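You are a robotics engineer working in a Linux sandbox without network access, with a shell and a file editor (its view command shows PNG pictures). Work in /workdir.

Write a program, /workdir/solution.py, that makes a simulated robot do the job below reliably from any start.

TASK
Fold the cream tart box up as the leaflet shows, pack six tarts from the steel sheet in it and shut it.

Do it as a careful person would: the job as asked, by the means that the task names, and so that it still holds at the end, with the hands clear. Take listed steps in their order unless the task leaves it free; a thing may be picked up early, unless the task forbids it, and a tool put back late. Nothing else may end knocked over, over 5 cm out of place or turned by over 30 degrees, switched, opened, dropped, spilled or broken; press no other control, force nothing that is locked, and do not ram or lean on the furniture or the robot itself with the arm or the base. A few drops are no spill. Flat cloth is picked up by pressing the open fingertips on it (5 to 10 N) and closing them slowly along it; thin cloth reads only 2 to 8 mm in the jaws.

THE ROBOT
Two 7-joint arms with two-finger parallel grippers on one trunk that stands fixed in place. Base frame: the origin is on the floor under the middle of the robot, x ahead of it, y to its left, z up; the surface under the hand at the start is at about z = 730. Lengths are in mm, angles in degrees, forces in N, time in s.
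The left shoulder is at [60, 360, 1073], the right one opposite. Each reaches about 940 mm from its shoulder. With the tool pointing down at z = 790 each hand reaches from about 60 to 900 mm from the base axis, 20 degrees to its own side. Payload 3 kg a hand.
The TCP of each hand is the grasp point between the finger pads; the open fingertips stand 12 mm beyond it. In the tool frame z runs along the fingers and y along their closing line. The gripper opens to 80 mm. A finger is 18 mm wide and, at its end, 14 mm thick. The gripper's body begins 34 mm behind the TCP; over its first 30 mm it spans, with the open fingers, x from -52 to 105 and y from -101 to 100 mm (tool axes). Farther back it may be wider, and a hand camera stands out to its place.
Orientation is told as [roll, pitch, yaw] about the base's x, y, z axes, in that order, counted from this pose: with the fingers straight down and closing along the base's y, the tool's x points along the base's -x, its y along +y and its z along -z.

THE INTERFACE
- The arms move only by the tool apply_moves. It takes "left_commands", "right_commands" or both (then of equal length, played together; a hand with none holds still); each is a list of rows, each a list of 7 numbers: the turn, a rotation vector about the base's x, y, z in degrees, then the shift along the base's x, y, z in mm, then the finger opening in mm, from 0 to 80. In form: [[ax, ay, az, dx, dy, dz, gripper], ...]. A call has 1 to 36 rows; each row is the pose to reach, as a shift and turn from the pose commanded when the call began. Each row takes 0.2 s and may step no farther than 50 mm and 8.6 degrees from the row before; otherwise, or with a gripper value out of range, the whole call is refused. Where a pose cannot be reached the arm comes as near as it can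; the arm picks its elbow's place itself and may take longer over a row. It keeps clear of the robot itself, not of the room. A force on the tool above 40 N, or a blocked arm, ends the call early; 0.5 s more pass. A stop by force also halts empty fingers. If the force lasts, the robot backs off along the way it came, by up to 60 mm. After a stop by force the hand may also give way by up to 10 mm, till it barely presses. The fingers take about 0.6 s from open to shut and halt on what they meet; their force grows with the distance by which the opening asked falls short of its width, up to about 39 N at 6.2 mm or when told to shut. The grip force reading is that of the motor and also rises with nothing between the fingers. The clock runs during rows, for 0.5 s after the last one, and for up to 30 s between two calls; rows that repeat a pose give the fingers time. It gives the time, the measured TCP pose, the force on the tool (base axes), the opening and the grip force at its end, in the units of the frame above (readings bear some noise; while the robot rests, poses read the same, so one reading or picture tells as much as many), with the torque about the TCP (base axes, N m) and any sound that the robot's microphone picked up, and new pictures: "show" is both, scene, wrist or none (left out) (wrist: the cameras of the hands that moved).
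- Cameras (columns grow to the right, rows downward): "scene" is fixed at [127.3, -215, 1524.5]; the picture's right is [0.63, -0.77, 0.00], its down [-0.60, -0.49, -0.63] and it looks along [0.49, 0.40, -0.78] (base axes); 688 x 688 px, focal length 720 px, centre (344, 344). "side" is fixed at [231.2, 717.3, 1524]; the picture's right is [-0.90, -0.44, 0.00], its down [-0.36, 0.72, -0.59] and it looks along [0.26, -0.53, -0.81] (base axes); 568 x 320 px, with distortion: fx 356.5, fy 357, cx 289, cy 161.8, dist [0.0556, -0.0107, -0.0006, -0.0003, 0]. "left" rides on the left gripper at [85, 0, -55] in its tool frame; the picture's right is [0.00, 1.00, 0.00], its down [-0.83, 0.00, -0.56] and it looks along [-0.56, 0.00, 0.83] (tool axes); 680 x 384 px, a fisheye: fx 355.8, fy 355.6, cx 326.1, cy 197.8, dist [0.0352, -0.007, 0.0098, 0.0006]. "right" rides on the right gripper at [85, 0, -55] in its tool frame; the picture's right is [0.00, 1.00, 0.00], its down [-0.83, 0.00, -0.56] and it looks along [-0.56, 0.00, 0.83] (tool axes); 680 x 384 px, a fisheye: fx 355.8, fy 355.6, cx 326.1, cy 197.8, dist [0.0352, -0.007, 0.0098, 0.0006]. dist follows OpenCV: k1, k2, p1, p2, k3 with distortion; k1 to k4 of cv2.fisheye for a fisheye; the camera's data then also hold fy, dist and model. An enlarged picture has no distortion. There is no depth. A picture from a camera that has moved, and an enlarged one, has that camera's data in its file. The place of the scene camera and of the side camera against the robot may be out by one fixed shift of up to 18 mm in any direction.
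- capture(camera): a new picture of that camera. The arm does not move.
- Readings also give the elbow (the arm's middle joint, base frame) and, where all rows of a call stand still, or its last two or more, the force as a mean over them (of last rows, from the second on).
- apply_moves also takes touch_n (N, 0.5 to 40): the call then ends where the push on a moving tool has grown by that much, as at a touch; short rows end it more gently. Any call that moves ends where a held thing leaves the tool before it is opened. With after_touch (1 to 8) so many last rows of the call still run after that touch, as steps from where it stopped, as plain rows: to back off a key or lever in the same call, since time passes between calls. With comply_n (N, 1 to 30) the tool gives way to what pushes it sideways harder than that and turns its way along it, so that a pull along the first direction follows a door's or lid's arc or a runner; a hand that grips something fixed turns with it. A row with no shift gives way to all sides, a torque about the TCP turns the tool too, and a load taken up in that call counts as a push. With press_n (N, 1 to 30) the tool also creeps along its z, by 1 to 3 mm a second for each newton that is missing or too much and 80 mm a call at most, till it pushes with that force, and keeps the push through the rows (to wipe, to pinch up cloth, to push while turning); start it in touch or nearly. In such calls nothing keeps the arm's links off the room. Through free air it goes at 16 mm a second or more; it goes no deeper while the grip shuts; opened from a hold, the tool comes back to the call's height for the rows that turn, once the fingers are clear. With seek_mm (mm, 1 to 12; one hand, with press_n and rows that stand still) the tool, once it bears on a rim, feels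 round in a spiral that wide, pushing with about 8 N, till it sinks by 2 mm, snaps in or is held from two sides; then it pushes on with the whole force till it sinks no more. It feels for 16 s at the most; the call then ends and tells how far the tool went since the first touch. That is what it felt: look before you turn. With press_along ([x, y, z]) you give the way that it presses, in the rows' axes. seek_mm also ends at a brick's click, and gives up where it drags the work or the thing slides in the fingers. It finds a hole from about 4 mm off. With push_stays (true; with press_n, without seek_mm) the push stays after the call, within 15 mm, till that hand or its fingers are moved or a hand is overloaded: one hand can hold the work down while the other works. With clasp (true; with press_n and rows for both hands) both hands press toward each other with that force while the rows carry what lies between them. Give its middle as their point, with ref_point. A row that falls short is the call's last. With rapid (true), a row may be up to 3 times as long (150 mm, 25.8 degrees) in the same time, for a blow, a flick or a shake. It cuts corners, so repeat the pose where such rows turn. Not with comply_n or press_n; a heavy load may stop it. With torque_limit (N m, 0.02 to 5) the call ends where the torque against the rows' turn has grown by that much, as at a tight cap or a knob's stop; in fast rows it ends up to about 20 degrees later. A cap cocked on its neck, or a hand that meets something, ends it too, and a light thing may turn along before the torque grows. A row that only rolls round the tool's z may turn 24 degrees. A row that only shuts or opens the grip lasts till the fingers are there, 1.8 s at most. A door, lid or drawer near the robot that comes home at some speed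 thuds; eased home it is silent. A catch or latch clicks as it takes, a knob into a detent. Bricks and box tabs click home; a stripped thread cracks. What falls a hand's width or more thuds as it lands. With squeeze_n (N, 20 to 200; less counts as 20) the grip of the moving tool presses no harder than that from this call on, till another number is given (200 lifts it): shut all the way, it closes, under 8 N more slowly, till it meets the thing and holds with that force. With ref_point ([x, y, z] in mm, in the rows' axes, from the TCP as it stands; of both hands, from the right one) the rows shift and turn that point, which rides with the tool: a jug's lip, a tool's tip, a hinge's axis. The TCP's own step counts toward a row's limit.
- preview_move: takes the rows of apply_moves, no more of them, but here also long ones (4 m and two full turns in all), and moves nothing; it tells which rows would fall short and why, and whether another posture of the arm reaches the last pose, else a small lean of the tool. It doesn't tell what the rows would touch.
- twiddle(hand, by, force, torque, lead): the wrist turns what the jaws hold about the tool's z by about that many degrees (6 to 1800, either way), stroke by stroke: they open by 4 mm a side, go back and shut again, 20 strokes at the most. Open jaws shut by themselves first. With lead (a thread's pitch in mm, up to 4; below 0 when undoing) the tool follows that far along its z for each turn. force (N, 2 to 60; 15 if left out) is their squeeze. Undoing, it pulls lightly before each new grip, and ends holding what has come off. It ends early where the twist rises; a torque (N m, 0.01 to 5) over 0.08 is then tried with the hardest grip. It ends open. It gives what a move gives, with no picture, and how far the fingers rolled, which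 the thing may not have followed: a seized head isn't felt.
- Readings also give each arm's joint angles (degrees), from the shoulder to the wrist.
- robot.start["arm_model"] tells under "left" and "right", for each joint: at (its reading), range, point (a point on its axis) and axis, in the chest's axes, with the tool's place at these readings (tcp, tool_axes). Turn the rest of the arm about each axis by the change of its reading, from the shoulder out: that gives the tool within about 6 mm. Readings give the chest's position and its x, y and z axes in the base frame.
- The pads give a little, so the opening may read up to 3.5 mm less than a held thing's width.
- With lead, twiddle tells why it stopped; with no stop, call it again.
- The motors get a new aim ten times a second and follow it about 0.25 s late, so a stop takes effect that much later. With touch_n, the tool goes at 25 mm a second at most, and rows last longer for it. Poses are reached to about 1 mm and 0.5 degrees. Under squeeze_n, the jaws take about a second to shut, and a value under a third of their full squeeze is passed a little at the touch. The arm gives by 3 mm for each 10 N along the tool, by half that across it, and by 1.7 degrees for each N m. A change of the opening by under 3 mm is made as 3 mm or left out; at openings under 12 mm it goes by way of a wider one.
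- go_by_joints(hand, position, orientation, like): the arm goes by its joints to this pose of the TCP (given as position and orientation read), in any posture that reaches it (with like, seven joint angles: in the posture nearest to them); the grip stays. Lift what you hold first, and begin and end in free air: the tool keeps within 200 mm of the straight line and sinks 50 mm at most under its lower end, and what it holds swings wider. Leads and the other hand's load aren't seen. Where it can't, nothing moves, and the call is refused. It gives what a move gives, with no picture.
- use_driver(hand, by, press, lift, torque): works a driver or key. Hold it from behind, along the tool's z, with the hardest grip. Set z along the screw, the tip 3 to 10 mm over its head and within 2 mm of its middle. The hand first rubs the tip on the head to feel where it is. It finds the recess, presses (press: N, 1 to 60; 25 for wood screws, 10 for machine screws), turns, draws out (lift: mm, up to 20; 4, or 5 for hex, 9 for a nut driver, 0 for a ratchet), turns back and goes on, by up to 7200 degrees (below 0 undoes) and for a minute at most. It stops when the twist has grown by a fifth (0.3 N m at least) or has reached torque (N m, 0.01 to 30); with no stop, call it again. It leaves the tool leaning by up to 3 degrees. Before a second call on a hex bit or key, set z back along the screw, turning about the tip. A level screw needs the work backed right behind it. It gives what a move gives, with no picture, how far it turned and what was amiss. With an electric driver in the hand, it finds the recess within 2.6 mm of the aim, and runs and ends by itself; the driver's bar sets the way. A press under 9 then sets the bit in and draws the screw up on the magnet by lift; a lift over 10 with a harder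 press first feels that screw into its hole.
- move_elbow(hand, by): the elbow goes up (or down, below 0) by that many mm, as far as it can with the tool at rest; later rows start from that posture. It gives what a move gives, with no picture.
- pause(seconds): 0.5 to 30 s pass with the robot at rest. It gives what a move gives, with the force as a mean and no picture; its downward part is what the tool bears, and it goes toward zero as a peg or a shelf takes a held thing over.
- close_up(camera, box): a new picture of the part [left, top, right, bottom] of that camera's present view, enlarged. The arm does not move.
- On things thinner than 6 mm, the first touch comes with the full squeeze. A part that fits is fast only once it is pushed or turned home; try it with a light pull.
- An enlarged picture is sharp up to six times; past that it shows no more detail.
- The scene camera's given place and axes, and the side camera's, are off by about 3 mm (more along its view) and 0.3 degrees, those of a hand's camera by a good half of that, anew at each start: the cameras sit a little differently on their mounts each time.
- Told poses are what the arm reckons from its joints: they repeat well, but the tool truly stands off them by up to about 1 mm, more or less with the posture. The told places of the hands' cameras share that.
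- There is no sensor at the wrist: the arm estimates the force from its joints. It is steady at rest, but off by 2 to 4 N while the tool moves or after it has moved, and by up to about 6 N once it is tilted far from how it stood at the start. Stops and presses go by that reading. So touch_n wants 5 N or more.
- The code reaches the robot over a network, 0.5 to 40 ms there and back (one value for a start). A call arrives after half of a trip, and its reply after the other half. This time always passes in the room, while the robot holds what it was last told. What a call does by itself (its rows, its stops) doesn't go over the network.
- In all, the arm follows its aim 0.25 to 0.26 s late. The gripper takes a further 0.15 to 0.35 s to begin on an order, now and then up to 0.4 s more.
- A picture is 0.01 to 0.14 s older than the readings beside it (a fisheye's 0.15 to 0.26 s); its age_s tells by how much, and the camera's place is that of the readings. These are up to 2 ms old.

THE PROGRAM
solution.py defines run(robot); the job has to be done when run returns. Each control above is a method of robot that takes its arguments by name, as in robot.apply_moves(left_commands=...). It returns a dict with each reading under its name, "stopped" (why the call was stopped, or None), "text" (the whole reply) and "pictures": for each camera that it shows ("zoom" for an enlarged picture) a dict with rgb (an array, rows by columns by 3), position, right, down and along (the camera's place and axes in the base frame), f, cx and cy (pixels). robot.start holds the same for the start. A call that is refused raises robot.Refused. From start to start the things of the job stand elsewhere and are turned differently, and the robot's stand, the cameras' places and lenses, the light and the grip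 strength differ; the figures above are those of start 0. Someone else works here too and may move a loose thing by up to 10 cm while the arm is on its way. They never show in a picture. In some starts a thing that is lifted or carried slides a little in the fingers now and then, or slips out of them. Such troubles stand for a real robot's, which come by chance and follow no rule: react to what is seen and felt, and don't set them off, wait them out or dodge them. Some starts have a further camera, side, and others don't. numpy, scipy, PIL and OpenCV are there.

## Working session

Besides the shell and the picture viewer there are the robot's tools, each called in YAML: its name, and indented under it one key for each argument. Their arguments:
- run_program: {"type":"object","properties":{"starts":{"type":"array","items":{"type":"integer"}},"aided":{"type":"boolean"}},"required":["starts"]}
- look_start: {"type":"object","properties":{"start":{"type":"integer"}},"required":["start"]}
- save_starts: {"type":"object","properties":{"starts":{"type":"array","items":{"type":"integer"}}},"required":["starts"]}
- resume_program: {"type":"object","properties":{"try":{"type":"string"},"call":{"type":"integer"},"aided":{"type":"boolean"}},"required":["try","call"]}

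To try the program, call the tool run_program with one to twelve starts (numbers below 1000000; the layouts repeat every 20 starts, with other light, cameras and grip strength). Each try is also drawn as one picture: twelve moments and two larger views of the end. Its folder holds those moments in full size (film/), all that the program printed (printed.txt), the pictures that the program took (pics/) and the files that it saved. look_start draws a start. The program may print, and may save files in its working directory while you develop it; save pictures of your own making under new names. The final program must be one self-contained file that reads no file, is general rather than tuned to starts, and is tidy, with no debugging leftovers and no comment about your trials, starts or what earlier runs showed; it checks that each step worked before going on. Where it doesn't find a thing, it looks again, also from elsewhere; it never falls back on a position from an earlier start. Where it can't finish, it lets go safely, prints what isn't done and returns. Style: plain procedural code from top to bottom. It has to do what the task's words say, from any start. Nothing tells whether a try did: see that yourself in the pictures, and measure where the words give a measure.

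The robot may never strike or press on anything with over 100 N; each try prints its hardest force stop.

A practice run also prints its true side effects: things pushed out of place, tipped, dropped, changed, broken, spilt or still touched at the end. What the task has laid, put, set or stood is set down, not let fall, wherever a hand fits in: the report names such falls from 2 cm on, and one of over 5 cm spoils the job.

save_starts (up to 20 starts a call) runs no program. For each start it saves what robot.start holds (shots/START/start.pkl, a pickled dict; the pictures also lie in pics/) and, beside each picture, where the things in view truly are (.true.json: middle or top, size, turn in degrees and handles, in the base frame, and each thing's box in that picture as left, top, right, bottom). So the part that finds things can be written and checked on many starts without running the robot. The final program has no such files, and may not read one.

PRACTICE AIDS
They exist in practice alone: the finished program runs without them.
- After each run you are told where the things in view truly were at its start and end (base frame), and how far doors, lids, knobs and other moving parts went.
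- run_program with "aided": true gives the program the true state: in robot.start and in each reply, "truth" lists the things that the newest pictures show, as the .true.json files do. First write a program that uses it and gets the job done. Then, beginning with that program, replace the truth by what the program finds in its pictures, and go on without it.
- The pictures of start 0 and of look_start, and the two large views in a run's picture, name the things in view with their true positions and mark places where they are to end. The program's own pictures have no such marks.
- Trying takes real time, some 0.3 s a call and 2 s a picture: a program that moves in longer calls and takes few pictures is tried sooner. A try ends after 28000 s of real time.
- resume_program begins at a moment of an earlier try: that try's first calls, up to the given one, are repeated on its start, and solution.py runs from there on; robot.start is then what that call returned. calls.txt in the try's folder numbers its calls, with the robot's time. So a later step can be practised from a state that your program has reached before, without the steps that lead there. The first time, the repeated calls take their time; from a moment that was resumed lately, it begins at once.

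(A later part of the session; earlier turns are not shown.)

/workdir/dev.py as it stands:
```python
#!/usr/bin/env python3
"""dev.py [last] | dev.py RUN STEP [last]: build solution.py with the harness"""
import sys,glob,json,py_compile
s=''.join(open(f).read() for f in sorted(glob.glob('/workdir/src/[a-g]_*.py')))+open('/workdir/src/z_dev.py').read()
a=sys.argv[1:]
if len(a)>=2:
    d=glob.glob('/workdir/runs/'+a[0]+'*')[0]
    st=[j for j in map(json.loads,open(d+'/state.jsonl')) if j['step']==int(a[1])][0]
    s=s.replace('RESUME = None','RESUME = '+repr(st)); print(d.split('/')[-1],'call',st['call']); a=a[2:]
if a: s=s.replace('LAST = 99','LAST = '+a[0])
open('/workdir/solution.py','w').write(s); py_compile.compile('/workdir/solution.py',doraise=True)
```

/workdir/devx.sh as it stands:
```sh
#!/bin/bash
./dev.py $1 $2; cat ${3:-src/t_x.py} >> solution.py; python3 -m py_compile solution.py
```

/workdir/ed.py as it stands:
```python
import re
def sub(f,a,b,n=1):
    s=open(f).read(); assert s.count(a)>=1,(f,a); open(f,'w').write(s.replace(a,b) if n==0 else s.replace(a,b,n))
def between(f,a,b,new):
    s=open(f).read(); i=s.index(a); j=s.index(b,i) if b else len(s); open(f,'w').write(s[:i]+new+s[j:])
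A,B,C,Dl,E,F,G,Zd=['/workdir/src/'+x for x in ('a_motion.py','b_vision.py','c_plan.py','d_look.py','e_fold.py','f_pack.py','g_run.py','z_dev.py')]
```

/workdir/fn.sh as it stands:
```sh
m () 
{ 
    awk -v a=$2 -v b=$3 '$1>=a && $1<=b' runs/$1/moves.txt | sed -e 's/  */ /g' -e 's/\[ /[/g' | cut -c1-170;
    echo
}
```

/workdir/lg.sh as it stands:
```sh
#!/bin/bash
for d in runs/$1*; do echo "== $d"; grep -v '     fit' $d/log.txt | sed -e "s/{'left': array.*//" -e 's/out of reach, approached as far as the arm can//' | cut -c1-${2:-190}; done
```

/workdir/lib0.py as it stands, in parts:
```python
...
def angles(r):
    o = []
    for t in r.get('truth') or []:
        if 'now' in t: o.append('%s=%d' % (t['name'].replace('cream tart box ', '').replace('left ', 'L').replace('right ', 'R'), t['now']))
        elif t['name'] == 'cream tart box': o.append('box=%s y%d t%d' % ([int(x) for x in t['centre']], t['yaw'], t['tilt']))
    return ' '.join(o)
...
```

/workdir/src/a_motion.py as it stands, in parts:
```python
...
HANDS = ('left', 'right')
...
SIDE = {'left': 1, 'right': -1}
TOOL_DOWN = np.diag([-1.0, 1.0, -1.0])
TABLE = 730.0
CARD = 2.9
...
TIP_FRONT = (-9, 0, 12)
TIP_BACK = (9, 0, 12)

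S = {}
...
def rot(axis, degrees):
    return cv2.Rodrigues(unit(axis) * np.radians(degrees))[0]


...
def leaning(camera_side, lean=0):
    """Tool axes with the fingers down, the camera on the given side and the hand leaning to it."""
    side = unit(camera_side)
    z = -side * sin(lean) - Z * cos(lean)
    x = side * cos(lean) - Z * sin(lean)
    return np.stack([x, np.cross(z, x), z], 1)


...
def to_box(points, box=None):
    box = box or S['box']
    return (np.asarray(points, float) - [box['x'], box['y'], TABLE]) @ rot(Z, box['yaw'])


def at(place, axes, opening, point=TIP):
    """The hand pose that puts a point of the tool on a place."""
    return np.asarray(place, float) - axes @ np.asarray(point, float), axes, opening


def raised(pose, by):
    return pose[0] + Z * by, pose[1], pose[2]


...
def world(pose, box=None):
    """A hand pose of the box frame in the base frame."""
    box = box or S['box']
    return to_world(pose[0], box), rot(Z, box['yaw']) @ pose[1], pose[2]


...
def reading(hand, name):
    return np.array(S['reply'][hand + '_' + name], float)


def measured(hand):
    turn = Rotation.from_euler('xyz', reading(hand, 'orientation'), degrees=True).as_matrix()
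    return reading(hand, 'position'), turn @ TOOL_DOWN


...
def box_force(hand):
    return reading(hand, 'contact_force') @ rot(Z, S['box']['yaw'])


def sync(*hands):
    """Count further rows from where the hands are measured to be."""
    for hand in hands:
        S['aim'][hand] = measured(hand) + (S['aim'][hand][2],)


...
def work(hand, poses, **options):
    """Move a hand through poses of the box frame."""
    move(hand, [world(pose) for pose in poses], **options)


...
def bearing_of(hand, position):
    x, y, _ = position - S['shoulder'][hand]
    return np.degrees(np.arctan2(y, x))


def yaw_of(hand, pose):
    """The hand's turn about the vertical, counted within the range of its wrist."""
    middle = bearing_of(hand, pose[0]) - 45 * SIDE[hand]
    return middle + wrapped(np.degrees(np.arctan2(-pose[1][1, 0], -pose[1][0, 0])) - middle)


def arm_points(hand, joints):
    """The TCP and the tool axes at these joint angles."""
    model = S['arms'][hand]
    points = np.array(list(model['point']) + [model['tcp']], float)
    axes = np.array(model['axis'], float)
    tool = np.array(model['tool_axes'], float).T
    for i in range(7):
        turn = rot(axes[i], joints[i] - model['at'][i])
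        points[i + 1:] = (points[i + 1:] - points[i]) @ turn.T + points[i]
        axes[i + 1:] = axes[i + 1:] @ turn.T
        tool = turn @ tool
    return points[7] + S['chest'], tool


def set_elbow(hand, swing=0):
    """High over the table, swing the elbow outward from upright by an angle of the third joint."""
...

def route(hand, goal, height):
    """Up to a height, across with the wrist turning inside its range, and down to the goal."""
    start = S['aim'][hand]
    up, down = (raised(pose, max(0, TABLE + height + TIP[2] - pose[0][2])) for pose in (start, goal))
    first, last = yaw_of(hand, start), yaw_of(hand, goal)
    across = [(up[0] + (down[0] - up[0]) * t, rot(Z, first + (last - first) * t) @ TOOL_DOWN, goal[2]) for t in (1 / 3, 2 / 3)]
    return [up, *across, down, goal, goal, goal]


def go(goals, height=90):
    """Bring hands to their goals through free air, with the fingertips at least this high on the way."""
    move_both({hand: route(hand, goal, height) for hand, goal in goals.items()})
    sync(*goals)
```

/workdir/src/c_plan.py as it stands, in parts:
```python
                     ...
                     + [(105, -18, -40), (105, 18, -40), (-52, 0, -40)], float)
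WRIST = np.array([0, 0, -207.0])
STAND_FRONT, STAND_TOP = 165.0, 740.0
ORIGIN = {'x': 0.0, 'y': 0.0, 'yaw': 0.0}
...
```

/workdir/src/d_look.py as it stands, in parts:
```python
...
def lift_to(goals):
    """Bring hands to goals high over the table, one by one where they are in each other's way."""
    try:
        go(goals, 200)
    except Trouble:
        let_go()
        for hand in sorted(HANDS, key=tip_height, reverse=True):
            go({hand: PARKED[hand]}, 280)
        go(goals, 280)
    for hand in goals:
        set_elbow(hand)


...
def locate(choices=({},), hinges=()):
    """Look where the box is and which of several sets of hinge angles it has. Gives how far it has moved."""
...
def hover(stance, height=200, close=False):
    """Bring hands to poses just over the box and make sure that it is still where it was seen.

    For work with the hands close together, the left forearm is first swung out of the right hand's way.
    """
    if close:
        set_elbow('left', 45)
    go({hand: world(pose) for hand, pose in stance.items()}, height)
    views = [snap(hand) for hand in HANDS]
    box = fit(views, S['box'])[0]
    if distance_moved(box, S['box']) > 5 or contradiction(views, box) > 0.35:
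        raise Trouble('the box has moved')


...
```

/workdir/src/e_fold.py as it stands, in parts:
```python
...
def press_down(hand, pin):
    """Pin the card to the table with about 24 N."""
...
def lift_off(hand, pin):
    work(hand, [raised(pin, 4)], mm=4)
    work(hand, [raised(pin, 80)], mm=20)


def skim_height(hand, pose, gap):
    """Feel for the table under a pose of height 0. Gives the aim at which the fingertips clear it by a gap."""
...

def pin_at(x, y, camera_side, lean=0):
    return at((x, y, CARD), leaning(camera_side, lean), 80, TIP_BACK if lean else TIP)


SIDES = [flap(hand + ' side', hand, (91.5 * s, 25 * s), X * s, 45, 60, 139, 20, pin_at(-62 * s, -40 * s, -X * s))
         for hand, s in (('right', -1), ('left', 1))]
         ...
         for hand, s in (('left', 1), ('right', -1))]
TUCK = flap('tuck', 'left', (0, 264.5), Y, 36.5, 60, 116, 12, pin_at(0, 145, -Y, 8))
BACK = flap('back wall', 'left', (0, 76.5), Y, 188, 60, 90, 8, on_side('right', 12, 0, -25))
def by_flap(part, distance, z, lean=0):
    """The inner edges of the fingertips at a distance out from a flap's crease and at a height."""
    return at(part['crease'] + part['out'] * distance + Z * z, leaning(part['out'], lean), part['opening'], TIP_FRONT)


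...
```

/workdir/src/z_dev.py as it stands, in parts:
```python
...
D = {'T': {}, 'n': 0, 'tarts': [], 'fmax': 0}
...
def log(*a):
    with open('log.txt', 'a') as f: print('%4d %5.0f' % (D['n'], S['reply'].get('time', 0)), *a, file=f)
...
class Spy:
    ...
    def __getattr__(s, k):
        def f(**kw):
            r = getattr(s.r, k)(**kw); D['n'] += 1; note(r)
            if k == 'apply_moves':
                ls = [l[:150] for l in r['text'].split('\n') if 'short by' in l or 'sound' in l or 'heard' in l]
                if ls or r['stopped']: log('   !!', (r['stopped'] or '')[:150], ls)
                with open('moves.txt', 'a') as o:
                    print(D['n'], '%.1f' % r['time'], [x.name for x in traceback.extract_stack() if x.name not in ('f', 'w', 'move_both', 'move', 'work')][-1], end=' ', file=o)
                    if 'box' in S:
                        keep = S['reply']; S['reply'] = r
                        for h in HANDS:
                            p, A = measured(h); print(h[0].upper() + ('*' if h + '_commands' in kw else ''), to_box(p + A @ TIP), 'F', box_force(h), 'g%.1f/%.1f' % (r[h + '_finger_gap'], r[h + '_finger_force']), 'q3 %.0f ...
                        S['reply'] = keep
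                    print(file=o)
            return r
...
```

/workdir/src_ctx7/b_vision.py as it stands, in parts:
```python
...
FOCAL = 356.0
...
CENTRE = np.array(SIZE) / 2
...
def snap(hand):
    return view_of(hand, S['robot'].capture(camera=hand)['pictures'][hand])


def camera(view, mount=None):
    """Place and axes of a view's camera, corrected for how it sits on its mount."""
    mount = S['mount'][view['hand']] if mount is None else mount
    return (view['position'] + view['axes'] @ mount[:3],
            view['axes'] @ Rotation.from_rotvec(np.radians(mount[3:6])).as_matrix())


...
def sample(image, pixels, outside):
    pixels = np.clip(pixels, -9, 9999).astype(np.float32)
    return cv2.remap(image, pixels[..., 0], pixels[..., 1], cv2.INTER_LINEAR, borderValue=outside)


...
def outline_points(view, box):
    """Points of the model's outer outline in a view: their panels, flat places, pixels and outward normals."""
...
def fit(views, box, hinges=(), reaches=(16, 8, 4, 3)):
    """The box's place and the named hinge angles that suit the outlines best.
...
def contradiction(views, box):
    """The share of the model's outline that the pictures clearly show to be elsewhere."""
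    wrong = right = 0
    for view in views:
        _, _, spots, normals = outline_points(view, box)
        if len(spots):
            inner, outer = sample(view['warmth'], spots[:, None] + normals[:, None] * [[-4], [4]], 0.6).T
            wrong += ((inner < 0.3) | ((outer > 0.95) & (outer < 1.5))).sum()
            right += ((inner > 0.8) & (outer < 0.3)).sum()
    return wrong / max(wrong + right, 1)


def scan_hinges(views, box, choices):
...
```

```bash
cd /workdir; python3 - <<'E'
from ed import *
between(A,"def arm_points(","def route(",'''def arm_at(hand, joints):
    """The TCP, the tool axes and the forearm's swing at these joint angles.

    The swing tells how far the forearm stands round the hand, outward from the side that faces the shoulder.
    """
    model = S['arms'][hand]
    points = np.array(list(model['point']) + [model['tcp']], float)
    axes = np.array(model['axis'], float)
    tool = np.array(model['tool_axes'], float).T
    for i in range(7):
        turn = rot(axes[i], joints[i] - model['at'][i])
        points[i + 1:] = (points[i + 1:] - points[i]) @ turn.T + points[i]
        axes[i + 1:] = axes[i + 1:] @ turn.T
        tool = turn @ tool
    shoulder, forearm = (points[[0, 5]] - points[7] - tool @ WRIST) @ [1, 1j, 0]
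    return points[7] + S['chest'], tool, SIDE[hand] * np.angle(shoulder / forearm, deg=True)


def forearm_swing(hand):
    return arm_at(hand, reading(hand, 'joint angles'))[2]


def set_posture(hand, swing=0):
    """High over the table, bring the arm into a plain posture if it has drifted from it."""
    if abs(forearm_swing(hand) - swing) < 6 and abs(reading(hand, 'joint angles')[2]) < 25:
        return
    position, axes, opening = S['aim'][hand]
    low, high = np.array(S['arms'][hand]['range'], float).T
    bearing = bearing_of(hand, position)
    guess = [-SIDE[hand] * bearing, 25, 0, 120, 0, 40, SIDE[hand] * (yaw_of(hand, S['aim'][hand]) - bearing)]

    def misfit(joints):
        tcp, tool, now = arm_at(hand, joints)
        return np.r_[tcp - position, 300 * Rotation.from_matrix(tool @ axes.T).as_rotvec(), now - swing, 0.03 * joints[2]]

    joints = least_squares(misfit, np.clip(guess, low + 1, high - 1), bounds=(low, high), xtol=1e-4).x
    orientation = Rotation.from_matrix(axes @ TOOL_DOWN).as_euler('xyz', degrees=True)
    try:
        S['reply'] = S['robot'].go_by_joints(hand=hand, position=position.tolist(),
                                             orientation=orientation.tolist(), like=joints.tolist())
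    except S['robot'].Refused:
        return
    sync(hand)


''')
sub(A,"TIP_BACK = (9, 0, 12)\n","WRIST = (0, 0, -207)\n")
sub(C,"WRIST = np.array([0, 0, -207.0])\n","")
between(E,"def pin_at(","SIDES = ",'''def pin_at(x, y, camera_side):
    return at((x, y, CARD), leaning(camera_side), 80)


''')
sub(E,"pin_at(0, 145, -Y, 8)","at((0, 137, CARD + 1.2), leaning(-Y, 8), 80)")
sub(Dl,"set_elbow(hand)","set_posture(hand)")
between(Dl,"    if close:\n","    views = [snap(hand) for hand in HANDS]\n    box = fit(views, S['box'])[0]\n    if distance",'''    if close:
        set_posture('left', 15)
    go({hand: world(pose) for hand, pose in stance.items()}, height)
    for _ in range(6 if close else 0):
        if 0 < forearm_swing('left') < 33 and reading('left', 'elbow')[1] < S['wall'] - 160:
            S['reply'] = S['robot'].move_elbow(hand='left', by=-12)
            sync('left')
''')
sub(B,'''        _, _, spots, normals = outline_points(view, box)
        if len(spots):
            inner, outer = sample(view['warmth'], spots[:, None] + normals[:, None] * [[-4], [4]], 0.6).T
            wrong += ((inner < 0.3) | ((outer > 0.95) & (outer < 1.5))).sum()
''','''        _, _, spots, normals = outline_points(view, box)
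        if len(spots):
            inner, outer = sample(view['warmth'], spots[:, None] + normals[:, None] * [[-4], [4]], 0.6).T
            eye, axes = camera(view)
            rays = np.c_[(spots - CENTRE) / FOCAL, np.ones(len(spots))] @ axes.T
            over_table = eye[0] + rays[:, 0] * (TABLE - eye[2]) / rays[:, 2] > S.get('edge', 0) + 12
            wrong += ((inner < 0.3) | ((outer > 0.95) & (outer < 1.5) & over_table)).sum()
''')
sub(Zd,"'q3 %.0f ey %.0f' % (r[h + '_joint angles'][2], r[h + '_elbow'][1])","'sw %.0f ey %.0f' % (forearm_swing(h), r[h + '_elbow'][1])")
E
cat > src/t_x.py <<'E'


def steps():
    yield (experiment,)

def angle_of(name):
    S['robot'].capture(camera='right'); return D['T'][name]['now']

def experiment():
    S['box']={'x':471.3,'y':188.2,'yaw':19.3}
    part=SIDES[0]; hand,pinning,length='right','left',45
    Zs=(1,2,3.5,5.5,8.5)
    for name,p,zs,leans in (('base',9,Zs,(3,6,10,15,15)),('nolean',9,Zs,(0,)*6),('p14',14,Zs,(3,6,10,15,15)),('p14nolean',14,Zs,(0,)*6),
                            ('p14lean5',14,Zs,(3,5,5,5,5)),('p18',18,Zs,(3,6,10,15,15))):
        hover({hand: by_flap(part, length + 5, 75), pinning: raised(part['pin'], 72)},close=True)
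        press_down(pinning, part['pin'])
        z = skim_height(hand, by_flap(part, length + 5, 0), 0.7)
        work(hand, [by_flap(part, length + 3, z), by_flap(part, length - p, z)], mm=2.2)
        out=[]
        for h,l in [(0,0)]+list(zip(zs,leans)):
            work(hand,[by_flap(part,np.sqrt(45**2-h*h)-p,z+h,l)])
            q,A=measured(hand); t=to_box(q+A@TIP_FRONT); f=box_force(hand)
            out.append('x%.1f z%.1f F%.0f,%.0f a%.1f'%(t[0],t[2],f[0],f[2],angle_of('right side')))
        log(name,'z0 %.1f sw %.0f pin %.1f'%(z,forearm_swing('left'),np.linalg.norm(measured('left')[0]-S['pinned at'])),' | '.join(out))
        work(hand,[by_flap(part,length-p,z),by_flap(part,length+8,z+1),by_flap(part,length+8,75)],mm=6); lift_off(pinning,part['pin'])
        locate()
E
./devx.sh 070_start33 1
```

```text
070_start33 call 12
```

resume_program:
  try: "070_start33"
  call: 22
  aided: true

```text
start 33: the program ran to its end; ended at 234 s after 181 calls; force stops 0; side effects: none; picture: runs/074_start33/film.png
truly, at the start (base frame, mm): cream tart box middle [538.0, 154.0, 731.0], turned 34.0 degrees; tart middle [364.0, -165.0, 744.0], turned 94.0 degrees; cream tart box inside top [537.0, 155.0, 733.0], turned 34.0 degrees; tart middle [432.0, -192.0, 744.0], turned 144.0 degrees; tart middle [391.0, -96.0, 744.0], turned 69.0 degrees; tart middle [500.0, -218.0, 744.0], turned -166.0 degrees; tart middle [527.0, -149.0, 744.0], turned 169.0 degrees; tart middle [459.0, -123.0, 744.0], turned 119.0 degrees; cream tart box right side middle [632.0, 218.0, 731.0], turned to 0.0 degrees (shut 90.0, open 0.0); basket middle [455.0, -425.0, 748.0], turned -90.0 degrees; cream tart box right back ear middle [576.0, 299.0, 731.0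], turned to 0.0 degrees (shut 90.0, open 0.0); cream tart box right front ear middle [690.0, 134.0, 731.0], turned to -0.0 degrees (shut 90.0, open 0.0); steel sheet middle [446.0, -157.0, 734.0], turned -111.0 degrees; cream tart box back wall middle [482.0, 236.0, 731.0], turned to -0.0 degrees (shut 90.0, open 0.0); cream tart box front wall middle [594.0, 72.0, 731.0], turned to -0.0 degrees (shut 90.0, open 0.0); cream tart box wall top middle [609.0, 50.0, 731.0], turned to -0.0 degrees (shut 90.0, open 0.0)
truly, at the end (base frame, mm): cream tart box middle [478.0, 188.0, 731.0], turned 20.0 degrees; tart middle [364.0, -165.0, 744.0], turned 94.0 degrees; cream tart box inside top [477.0, 190.0, 733.0], turned 20.0 degrees; tart middle [432.0, -192.0, 744.0], turned 144.0 degrees; tart middle [391.0, -96.0, 744.0], turned 69.0 degrees; tart middle [500.0, -218.0, 744.0], turned -166.0 degrees; tart middle [527.0, -149.0, 744.0], turned 169.0 degrees; tart middle [459.0, -123.0, 744.0], turned 119.0 degrees; cream tart box lid middle [412.0, 370.0, 732.0], turned to -0.0 degrees (shut 90.0, open 0.0); cream tart box right lid wing middle [509.0, 408.0, 732.0], turned to 0.1 degrees (shut 90.0, open 0.0); cream tart box front wall middle [511.0, 95.0, 732.0], turned to 0.0 degrees (shut 90.0, open 0.0); cream tart box left front ear middle [405.0, 54.0, 732.0], turned to 0.0 degrees (shut 90.0, open 0.0); cream tart box wall top middle [520.0, 70.0, 732.0], turned to -0.0 degrees (shut 90.0, open 0.0); cream tart box left side middle [370.0, 149.0, 732.0], turned to 0.0 degrees (shut 90.0, open 0.0); cream tart box back wall middle [444.0, 281.0, 732.0], turned to 0.0 degrees (shut 90.0, open 0.0); cream tart box inner wall middle [528.0, 46.0, 732.0], turned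 to -0.0 degrees (shut 90.0, open 0.0)
truly, parts that move: cream tart box right side turns from 90 (shut) to 0 (open) degrees: 0 at the start, 0 to 0.1 on the way, 0.1 at the end; cream tart box right back ear turns from 90 (shut) to 0 (open) degrees: 0 at the start, 0 to 0.2 on the way, 0.2 at the end; cream tart box right front ear turns from 90 (shut) to 0 (open) degrees: -0 at the start, -0 to 0.1 on the way, 0.1 at the end; cream tart box back wall turns from 90 (shut) to 0 (open) degrees: -0 at the start, -0 to 0.1 on the way, 0 at the end; cream tart box front wall turns from 90 (shut) to 0 (open) degrees: -0 at the start, -0 to -0 on the way, 0 at the end; cream tart box wall top turns from 90 (shut) to 0 (open) degrees: -0 at the start, -0 to -0 on the way, -0 at the end; cream tart box lid turns from 90 (shut) to 0 (open) degrees: 0 at the start, 0 to 0 on the way, -0 at the end; cream tart box right lid wing turns from 90 (shut) to 0 (open) degrees: 0 at the start, 0 to 0.1 on the way, 0.1 at the end
The box is folded, packed and shut.
```

```bash
cd /workdir; ./lg.sh 074 260 | grep -v located
```

```text
== runs/074_start33
  23    48    !!  ['right hand : row 7 (row 7: the arm would meet the other arm; short by 4.0 mm and 0.0 degrees)']
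  35    54 base z0 1.8 sw -19 pin 1.7 x-134.1 z1.7 F-3,-0 a0.0 | x-133.7 z1.4 F-3,-0 a0.0 | x-133.3 z3.4 F-2,-2 a0.8 | x-131.9 z5.9 F1,-1 a1.0 | x-132.2 z7.2 F2,-1 a1.0 | x-131.5 z9.8 F2,-1 a1.0
  53    81    !!  ['right hand : row 4 (row 4: the arm would meet the other arm; short by 3.0 mm and 0.0 degrees)']
  65    87 nolean z0 0.2 sw -16 pin 0.7 x-137.0 z0.9 F0,-0 a0.0 | x-137.1 z2.2 F0,-1 a0.0 | x-137.2 z2.2 F0,-1 a0.0 | x-137.0 z4.1 F0,-1 a0.0 | x-136.7 z6.2 F0,-1 a0.0 | x-136.9 z9.1 F0,1 a0.0
  83   114    !!  ['right hand : row 5 (row 5: the arm would meet the other arm; short by 4.0 mm and 0.0 degrees)']
  95   119 p14 z0 0.5 sw -17 pin 0.8 x-135.5 z0.9 F1,1 a0.0 | x-135.3 z2.0 F0,-0 a0.0 | x-135.5 z2.8 F1,-2 a0.1 | x-135.1 z4.9 F1,-2 a0.1 | x-135.1 z6.4 F1,-1 a0.1 | x-134.0 z9.4 F1,-2 a0.1
 113   148    !!  ['right hand : row 4 (row 4: the arm would meet the other arm; short by 4.0 mm and 0.0 degrees)']
 124   153    !!  ['right hand : row 1 (row 1: the arm would meet the other arm; short by 3.0 mm and 0.0 degrees)']
 125   153 p14nolean z0 0.7 sw -14 pin 0.6 x-138.0 z1.1 F2,1 a0.1 | x-137.4 z2.8 F2,1 a0.1 | x-138.1 z4.0 F2,1 a0.1 | x-138.5 z5.1 F1,0 a0.1 | x-138.5 z5.1 F1,0 a0.1 | x-138.5 z5.1 F1,0 a0.1
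 143   180    !!  ['right hand : row 4 (row 4: the arm would meet the other arm; short by 3.0 mm and 0.0 degrees)']
 155   185 p14lean5 z0 0.2 sw -15 pin 0.5 x-137.6 z1.0 F-1,0 a0.1 | x-136.8 z2.0 F-0,-1 a0.1 | x-136.6 z3.0 F0,0 a0.1 | x-137.3 z4.4 F1,-0 a0.1 | x-136.6 z6.1 F0,-2 a0.1 | x-135.8 z9.5 F1,-1 a0.1
 173   212    !!  ['right hand : row 8 (row 8: the arm would meet the other arm; short by 4.0 mm and 0.0 degrees)']
 185   219 p18 z0 1.1 sw -20 pin 3.1 x-132.8 z1.3 F-12,2 a-0.0 | x-132.5 z1.2 F-11,-2 a0.1 | x-132.5 z2.1 F-10,1 a1.0 | x-132.1 z3.5 F-6,-1 a2.7 | x-131.8 z6.0 F-5,-2 a5.3 | x-128.8 z9.6 F-0,0 a0.5
 193   234 PRINT The box is folded, packed and shut.
```

```bash
cd /workdir; . fn.sh; m 074_start33 12 24; m 074_start33 37 52; sed -n 20,30p runs/074_start33/calls.txt
```

```text
14 39.2 go L* [61.6 40.1 73.7] F [-1.5 1.5 0.7] g79.5/0.0 sw -12 ey 279 | R* [-150.5 -25.2 75.2] F [0.3 2.2 -1. ] g60.0/0.0 sw -4 ey -171 | 
17 41.0 press_down L* [61.4 39.3 6.9] F [1.2 0.9 -0.7] g79.5/0.0 sw -20 ey 260 | R [-150.6 -25.2 75.4] F [0.2 2.4 -1. ] g60.0/0.0 sw -4 ey -171 | 
18 42.5 press_down L* [61.8 39.4 2.9] F [-3.7 3.4 15.5] g79.8/0.4 sw -19 ey 259 | R [-150.9 -25.1 75.5] F [0.6 2.6 -0.9] g60.0/0.1 sw -4 ey -171 | 
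19 43.4 press_down L* [61.8 39.4 2.8] F [-6.4 5.3 25.9] g79.8/0.1 sw -19 ey 259 | R [-151.1 -25.1 75.5] F [0.5 2.7 -1.1] g60.0/0.0 sw -4 ey -171 | 
20 45.0 skim_height L [61.8 39.2 2.8] F [-6.5 5. 26.4] g79.8/0.4 sw -19 ey 259 | R* [-151.6 -24.6 1.9] F [0.2 2. -0.2] g60.0/0.1 sw -5 ey -135 | 
21 46.9 skim_height L [61.9 39.2 2.8] F [-6.2 4.9 26.2] g79.8/0.2 sw -19 ey 259 | R* [-151. -23.7 0.4] F [1.7 2.6 5.2] g60.0/0.1 sw -5 ey -134 | 
22 48.0 skim_height L [62. 39.2 2.8] F [-5.9 4.9 25.8] g79.8/0.3 sw -19 ey 259 | R* [-150.8 -25.2 0.4] F [1.4 2.2 -0.7] g60.0/0.0 sw -5 ey -134 | 
23 49.9 experiment L [62.7 39.2 3. ] F [-4.6 4.2 25.2] g79.8/0.1 sw -19 ey 259 | R* [-143.2 -24.6 1.7] F [-3.1 1.4 -0.2] g60.0/0.0 sw -5 ey -134 | 
24 50.6 experiment L [62.7 39.2 3. ] F [-4.5 4.2 25.2] g79.8/0.3 sw -19 ey 259 | R* [-143.1 -24.6 1.7] F [-3. 1.2 -0.2] g60.0/0.1 sw -5 ey -134 | 

37 59.6 lift_off L* [62. 39.7 7.9] F [0.4 0.4 -0.6] g79.5/0.1 sw -19 ey 261 | R [-158.4 -24.7 74.5] F [1.2 1.3 0.2] g60.0/0.1 sw -3 ey -175 | 
38 61.0 lift_off L* [62.2 40.5 83.6] F [0.9 0.4 -0.1] g79.5/0.1 sw -12 ey 283 | R [-158.3 -24.7 74.5] F [0.5 0.8 1. ] g60.0/0.0 sw -3 ey -176 | 
39 64.7 go L* [48.4 188.5 280.5] F [0.8 1.5 0.1] g79.5/0.0 sw 11 ey 420 | R* [-45.9 -65.9 279.8] F [0.1 3.8 -1.5] g80.0/0.0 sw -1 ey -238 | 
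44 72.0 go L* [62.3 39.8 75.6] F [0.7 0.7 1.1] g79.5/0.1 sw -10 ey 284 | R* [-150.4 -24.5 74.4] F [1.3 1. -0.8] g60.0/0.0 sw -4 ey -172 | 
47 73.6 press_down L* [61.8 40.1 6.2] F [-0.1 0.8 0.7] g79.5/0.0 sw -16 ey 270 | R [-150.5 -24.4 74.7] F [1.1 1. -0.6] g60.0/0.0 sw -4 ey -172 | 
48 75.2 press_down L* [61.8 39.8 3.1] F [-4.3 5.2 18.9] g79.8/0.3 sw -15 ey 269 | R [-150.7 -24.5 74.7] F [1.4 1.2 -0.8] g60.0/0.0 sw -4 ey -172 | 
49 76.1 press_down L* [61.8 39.7 3. ] F [-6.5 6.6 26.7] g79.8/0.3 sw -16 ey 269 | R [-150.9 -24.4 74.8] F [1.4 1.1 -0.8] g60.0/0.0 sw -4 ey -172 | 
50 77.7 skim_height L [61.9 39.6 3. ] F [-6.5 6.6 27. ] g79.8/0.4 sw -16 ey 269 | R* [-151. -25.1 3.4] F [-0.6 0.3 -0.8] g60.0/0.1 sw -5 ey -136 | 
51 79.6 skim_height L [62. 39.6 3. ] F [-5.6 6.2 26.1] g79.8/0.8 sw -16 ey 269 | R* [-150.9 -24.9 0.2] F [-2.9 -0.9 4.1] g60.0/0.1 sw -5 ey -135 | 
52 80.7 skim_height L [62. 39.6 3. ] F [-5.9 6.3 26.5] g79.8/0.5 sw -16 ey 269 | R* [-151. -25.2 1.6] F [0.7 -0.5 0. ] g60.0/0.1 sw -5 ey -136 | 

20 33.5 s apply_moves
21 33.5 s capture
22 33.5 s capture
23 35.1 s go_by_joints
24 39.2 s apply_moves
25 39.2 s capture
26 39.2 s capture
27 41.0 s apply_moves
28 42.5 s apply_moves
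29 43.4 s apply_moves
30 45.0 s apply_moves
```

```bash
cd /workdir; ls; wc -l src/*; cat src/a_motion.py
```

```text
__pycache__
cam.py
dev.py
devx.sh
ed.py
fn.sh
k2.py
k3.py
kin.py
layouts.pkl
lg.sh
lib0.py
lib1.py
lib2.py
lib3.py
lib4.py
lib5.py
mk.sh
off.py
old
pics
runs
shots
show.sh
solution.py
src
src_ctx6
src_ctx7
start0
t1.py
t2.py
t3.py
t4.py
t5.py
t6.py
t7.py
t8.py
t9.py
  242 src/a_motion.py
  327 src/b_vision.py
  118 src/c_plan.py
  205 src/d_look.py
  195 src/e_fold.py
  138 src/f_pack.py
   97 src/g_run.py
   34 src/t_guard.py
   62 src/t_guard2.py
   23 src/t_survey.py
   26 src/t_x.py
   81 src/z_dev.py
 1548 total
"""Fold the cream tart box as the leaflet shows, pack six tarts in it and shut it.

The hand cameras track a hinged model of the box by its outline against the blue mat. Each crease
is over-bent and held, because card springs back, while the other hand pins the box down.

Box frame: the origin is on the table under the middle of the base, y points to the lid, z up.
A hand pose is (TCP, tool axes as columns, finger opening). Lengths are in mm, angles in degrees.
"""
import cv2
import numpy as np
from scipy.optimize import least_squares
from scipy.sparse import csr_matrix
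from scipy.sparse.csgraph import dijkstra
from scipy.spatial.transform import Rotation

X, Y, Z = np.eye(3)
HANDS = ('left', 'right')
OTHER = {'left': 'right', 'right': 'left'}
SIDE = {'left': 1, 'right': -1}
TOOL_DOWN = np.diag([-1.0, 1.0, -1.0])
TABLE = 730.0
CARD = 2.9
TIP = (0, 0, 12)
TIP_FRONT = (-9, 0, 12)
WRIST = (0, 0, -207)

S = {}


class Trouble(Exception):
    """A step did not go as planned and may be tried again."""


class Unfinished(Exception):
    """The job cannot be finished."""


# ---------------------------------------------------------------- geometry

def unit(v):
    return np.asarray(v, float) / np.linalg.norm(v)


def rot(axis, degrees):
    return cv2.Rodrigues(unit(axis) * np.radians(degrees))[0]


def sin(degrees):
    return np.sin(np.radians(degrees))


def cos(degrees):
    return np.cos(np.radians(degrees))


def wrapped(degrees):
    return (degrees + 180) % 360 - 180


def leaning(camera_side, lean=0):
    """Tool axes with the fingers down, the camera on the given side and the hand leaning to it."""
    side = unit(camera_side)
    z = -side * sin(lean) - Z * cos(lean)
    x = side * cos(lean) - Z * sin(lean)
    return np.stack([x, np.cross(z, x), z], 1)


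def to_world(points, box=None):
    box = box or S['box']
    return np.asarray(points, float) @ rot(Z, box['yaw']).T + [box['x'], box['y'], TABLE]


def to_box(points, box=None):
    box = box or S['box']
    return (np.asarray(points, float) - [box['x'], box['y'], TABLE]) @ rot(Z, box['yaw'])


def at(place, axes, opening, point=TIP):
    """The hand pose that puts a point of the tool on a place."""
    return np.asarray(place, float) - axes @ np.asarray(point, float), axes, opening


def raised(pose, by):
    return pose[0] + Z * by, pose[1], pose[2]


def opened(pose, opening):
    return pose[0], pose[1], opening


def world(pose, box=None):
    """A hand pose of the box frame in the base frame."""
    box = box or S['box']
    return to_world(pose[0], box), rot(Z, box['yaw']) @ pose[1], pose[2]


def above(x, y, height, yaw, opening=80):
    """A pose in the base frame with the fingers down and their tips at a height over the table."""
    return np.array([x, y, TABLE + height + TIP[2]]), rot(Z, yaw) @ TOOL_DOWN, opening


# ---------------------------------------------------------------- moving the arms

def reading(hand, name):
    return np.array(S['reply'][hand + '_' + name], float)


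def measured(hand):
    turn = Rotation.from_euler('xyz', reading(hand, 'orientation'), degrees=True).as_matrix()
    return reading(hand, 'position'), turn @ TOOL_DOWN


def tip_height(hand):
    position, axes = measured(hand)
    return (position + axes @ TIP)[2] - TABLE


def box_force(hand):
    return reading(hand, 'contact_force') @ rot(Z, S['box']['yaw'])


def sync(*hands):
    """Count further rows from where the hands are measured to be."""
    for hand in hands:
        S['aim'][hand] = measured(hand) + (S['aim'][hand][2],)


def rows_through(ways, mm, degrees):
    """Rows in small steps through each hand's poses, with the hands passing their poses together."""
    rows = {hand: [S['aim'][hand]] for hand in ways}
    for index in range(max(len(poses) for poses in ways.values())):
        legs = {hand: (rows[hand][-1], poses[min(index, len(poses) - 1)]) for hand, poses in ways.items()}
        turns = {hand: Rotation.from_matrix(b[1] @ a[1].T).as_rotvec() for hand, (a, b) in legs.items()}
        steps = max(max(np.linalg.norm(b[0] - a[0]) / mm, np.degrees(np.linalg.norm(turns[hand])) / degrees)
                    for hand, (a, b) in legs.items())
        count = max(1, int(np.ceil(steps - 1e-6)))
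        for hand, (a, b) in legs.items():
            rows[hand] += [(a[0] + (b[0] - a[0]) * t, Rotation.from_rotvec(turns[hand] * t).as_matrix() @ a[1],
                            a[2] + (b[2] - a[2]) * t) for t in np.arange(1, count + 1) / count]
    return {hand: poses[1:] for hand, poses in rows.items()}


def move_both(ways, mm=40, degrees=8, **options):
    """Move each given hand through its poses. Raises Trouble where the robot stops or falls short."""
    rows = rows_through(ways, mm, degrees)
    for first in range(0, max(len(poses) for poses in rows.values()), 36):
        commands = {}
        for hand in rows:
            origin, axes, _ = S['aim'][hand]
            commands[hand + '_commands'] = [
                np.r_[Rotation.from_matrix(a @ axes.T).as_rotvec(degrees=True), p - origin, np.clip(g, 0, 80)].tolist()
                for p, a, g in rows[hand][first:first + 36]]
            S['aim'][hand] = rows[hand][first:first + 36][-1]
        reply = S['reply'] = S['robot'].apply_moves(**commands, **options)
        short = any(np.linalg.norm(measured(hand)[0] - S['aim'][hand][0]) > 20 for hand in rows)
        if reply['stopped'] or short:
            sync(*HANDS)
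            raise Trouble(reply['stopped'] or 'a hand fell short of its aim')


def move(hand, poses, **options):
    move_both({hand: poses}, **options)


def work(hand, poses, **options):
    """Move a hand through poses of the box frame."""
    move(hand, [world(pose) for pose in poses], **options)


def pause(seconds):
    S['reply'] = S['robot'].pause(seconds=seconds)


def bearing_of(hand, position):
    x, y, _ = position - S['shoulder'][hand]
    return np.degrees(np.arctan2(y, x))


def yaw_of(hand, pose):
    """The hand's turn about the vertical, counted within the range of its wrist."""
    middle = bearing_of(hand, pose[0]) - 45 * SIDE[hand]
    return middle + wrapped(np.degrees(np.arctan2(-pose[1][1, 0], -pose[1][0, 0])) - middle)


def arm_at(hand, joints):
    """The TCP, the tool axes and the forearm's swing at these joint angles.

    The swing tells how far the forearm stands round the hand, outward from the side that faces the shoulder.
    """
    model = S['arms'][hand]
    points = np.array(list(model['point']) + [model['tcp']], float)
    axes = np.array(model['axis'], float)
    tool = np.array(model['tool_axes'], float).T
    for i in range(7):
        turn = rot(axes[i], joints[i] - model['at'][i])
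        points[i + 1:] = (points[i + 1:] - points[i]) @ turn.T + points[i]
        axes[i + 1:] = axes[i + 1:] @ turn.T
        tool = turn @ tool
    shoulder, forearm = (points[[0, 5]] - points[7] - tool @ WRIST) @ [1, 1j, 0]
    return points[7] + S['chest'], tool, SIDE[hand] * np.angle(shoulder / forearm, deg=True)


def forearm_swing(hand):
    return arm_at(hand, reading(hand, 'joint angles'))[2]


def set_posture(hand, swing=0):
    """High over the table, bring the arm into a plain posture if it has drifted from it."""
    if abs(forearm_swing(hand) - swing) < 6 and abs(reading(hand, 'joint angles')[2]) < 25:
        return
    position, axes, opening = S['aim'][hand]
    low, high = np.array(S['arms'][hand]['range'], float).T
    bearing = bearing_of(hand, position)
    guess = [-SIDE[hand] * bearing, 25, 0, 120, 0, 40, SIDE[hand] * (yaw_of(hand, S['aim'][hand]) - bearing)]

    def misfit(joints):
        tcp, tool, now = arm_at(hand, joints)
        return np.r_[tcp - position, 300 * Rotation.from_matrix(tool @ axes.T).as_rotvec(), now - swing, 0.03 * joints[2]]

    joints = least_squares(misfit, np.clip(guess, low + 1, high - 1), bounds=(low, high), xtol=1e-4).x
    orientation = Rotation.from_matrix(axes @ TOOL_DOWN).as_euler('xyz', degrees=True)
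    try:
        S['reply'] = S['robot'].go_by_joints(hand=hand, position=position.tolist(),
                                             orientation=orientation.tolist(), like=joints.tolist())
    except S['robot'].Refused:
        return
    sync(hand)


def route(hand, goal, height):
    """Up to a height, across with the wrist turning inside its range, and down to the goal."""
    start = S['aim'][hand]
    up, down = (raised(pose, max(0, TABLE + height + TIP[2] - pose[0][2])) for pose in (start, goal))
    first, last = yaw_of(hand, start), yaw_of(hand, goal)
    across = [(up[0] + (down[0] - up[0]) * t, rot(Z, first + (last - first) * t) @ TOOL_DOWN, goal[2]) for t in (1 / 3, 2 / 3)]
    return [up, *across, down, goal, goal, goal]


def go(goals, height=90):
    """Bring hands to their goals through free air, with the fingertips at least this high on the way."""
    move_both({hand: route(hand, goal, height) for hand, goal in goals.items()})
    sync(*goals)
```

```bash
cd /workdir; cat src/c_plan.py
```

```text
# ---------------------------------------------------------------- where there is room to work

HAND_BODY = np.array([(x, y, -34) for x in (-32, 32) for y in (-101, 0, 101)]
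                     + [(105, -18, -40), (105, 18, -40), (-52, 0, -40)], float)
STAND_FRONT, STAND_TOP = 165.0, 740.0
ORIGIN = {'x': 0.0, 'y': 0.0, 'yaw': 0.0}


def leaflet_distance(points):
    x, y, yaw = S['leaflet']
    dx, dy, height = points[..., 0] - x, points[..., 1] - y, points[..., 2] - TABLE
    depth, across = dx * cos(yaw) + dy * sin(yaw), dy * cos(yaw) - dx * sin(yaw)
    return np.maximum(np.maximum(height * sin(20) - depth * cos(20), abs(across) - 210), height - 265)


def sheet_distance(points):
    (x, y), (length, width), yaw = S['sheet']
    dx, dy = points[..., 0] - x, points[..., 1] - y
    along, across = dx * cos(yaw) + dy * sin(yaw), dy * cos(yaw) - dx * sin(yaw)
    return np.maximum(np.maximum(abs(along) - length / 2, abs(across) - width / 2) - 46, (points[..., 2] - TABLE - S['sheet top']) * 3)


def clearance(points):
    """How far sets of points keep from the leaflet, the sheet with its tarts and the wall."""
    return np.minimum(np.minimum(leaflet_distance(points), sheet_distance(points)), S['wall'] - points[..., 1]).min(-1)


def placed(points, places):
    """Points of the box frame in the base frame, for each of many places (x, y, yaw) of the box."""
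    points = np.asarray(points, np.float32)
    x, y, yaw = np.asarray(places, np.float32).T[..., None]
    c, s = cos(yaw), sin(yaw)
    return np.stack(np.broadcast_arrays(x + points[:, 0] * c - points[:, 1] * s,
                                        y + points[:, 0] * s + points[:, 1] * c, points[:, 2] + TABLE), -1)


def box_margin(places):
    """Room around the box as it is folded now, with its base well on the table."""
    corners = np.vstack(list(panel_corners({**S['box'], **ORIGIN}).values()))
    hull = cv2.convexHull(corners[:, :2].astype(np.float32))[:, 0]
    rim = np.vstack([np.linspace(a, b, int(np.linalg.norm(b - a) / 60) + 1, endpoint=False)
                     for a, b in zip(hull, np.roll(hull, -1, 0))])
    points = placed(np.c_[rim, np.zeros(len(rim))], places)
    on_table = placed([(0, 0, 0), (0, 70, 0)], places)[..., 0].min(1) - S['edge'] - 35
    return np.min([clearance(points), points[..., 0].min(1) - STAND_FRONT, on_table], 0)


def hand_margin(hand, pose, places):
    """Room and reach for a hand at a pose of the box frame."""
    tcp, axes, opening = pose
    fingers = [(0, side * (opening / 2 + 14), TIP[2]) for side in (-1, 1)]
    points = placed(tcp + np.vstack([fingers, HAND_BODY]) @ axes.T, places)
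    arm = placed([tcp + axes @ WRIST], places)[:, 0, :2] - S['shoulder'][hand][:2]
    reach = np.hypot(*arm.T)
    twist = np.degrees(np.arctan2(-axes[1, 0], -axes[0, 0]) - np.arctan2(arm[:, 1], arm[:, 0]))
    margins = [clearance(points), np.maximum(points[..., 0] - STAND_FRONT, 3 * (points[..., 2] - STAND_TOP - 10)).min(1) - 20,
               790 - reach, reach - 275, 145 - abs(wrapped(twist + np.asarray(places)[:, 2] + 45 * SIDE[hand]))]
    if (tcp + axes @ TIP)[2] < 5:
        margins.append(points[:, :2, 0].min(1) - S['edge'])
    return np.min(margins, 0)


def work_margin(stances, places):
    """The least room that the box and the hands have at each place. A stance gives a pose for one or both hands."""
    hands = [hand_margin(hand, pose, places) for stance in stances for hand, pose in stance.items()]
    return np.min([box_margin(places), *hands], 0)


def box_place():
    return np.array([S['box'][name] for name in PLACE])


def lattice(low, high, steps):
    return np.stack(np.meshgrid(*[np.arange(a, b + 1, s) for a, b, s in zip(low, high, steps)], indexing='ij'), -1)


def best_place(stances, later, yaws):
    """A near place with room for the stances, if possible also for the later ones, and how much room that is."""
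    places = lattice((S['edge'] + 40, -40, yaws[0]), (S['edge'] + 400, 400, yaws[1]), (15, 15, 5)).reshape(-1, 3)
    for _ in range(2):
        margins = work_margin(stances, places)
        near_best = margins > min(margins.max(), 20) - 20
        places, margins = places[near_best], margins[near_best]
        worth = (np.minimum(margins, 20) + 0.5 * np.clip(work_margin(later, places), -20, 25)
                 - 0.015 * np.linalg.norm((places - box_place()) * [1, 1, 3], axis=1))
        place, margin = places[worth.argmax()], margins[worth.argmax()]
        places = place + lattice((-15, -15, -4), (15, 15, 4), (3, 3, 1)).reshape(-1, 3)
    return place, margin


def plan_path(goal, stances):
    """Closely spaced places from the box's own to the goal, along the way that has the most room."""
    start, steps = box_place(), np.array([10, 10, 4.0])
    low = np.minimum(start, goal) - [110, 110, 12]
    places = lattice(low, np.maximum(start, goal) + [110, 110, 12], steps)
    index = np.arange(places[..., 0].size).reshape(places.shape[:3])
    places = places.reshape(-1, 3)
    cost = 1 + (np.maximum(0, 22 - work_margin(stances, places)) / 6) ** 2
    sources, targets, weights = [], [], []
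    for step in list(np.ndindex(3, 3, 3))[:13]:
        step = np.array(step) - 1
        a = index[tuple(slice(max(0, -d), n - max(0, d)) for d, n in zip(step, index.shape))].ravel()
        b = index[tuple(slice(max(0, d), n - max(0, -d)) for d, n in zip(step, index.shape))].ravel()
        sources.append(a)
        targets.append(b)
        weights.append(np.linalg.norm(step) * (cost[a] + cost[b]))
    graph = csr_matrix((np.concatenate(weights), (np.concatenate(sources), np.concatenate(targets))), (len(places),) * 2)
    first, last = (index[tuple(np.round((p - low) / steps).astype(int))] for p in (start, goal))
    toward_goal = dijkstra(graph, directed=False, indices=last, return_predecessors=True)[1]
    nodes = [first]
    while nodes[-1] != last:
        nodes.append(toward_goal[nodes[-1]])
    path = np.vstack([start, places[nodes[1:-1]], goal])
    for _ in range(3):
        path[1:-1] = (path[:-2] + 2 * path[1:-1] + path[2:]) / 4
    return path
```

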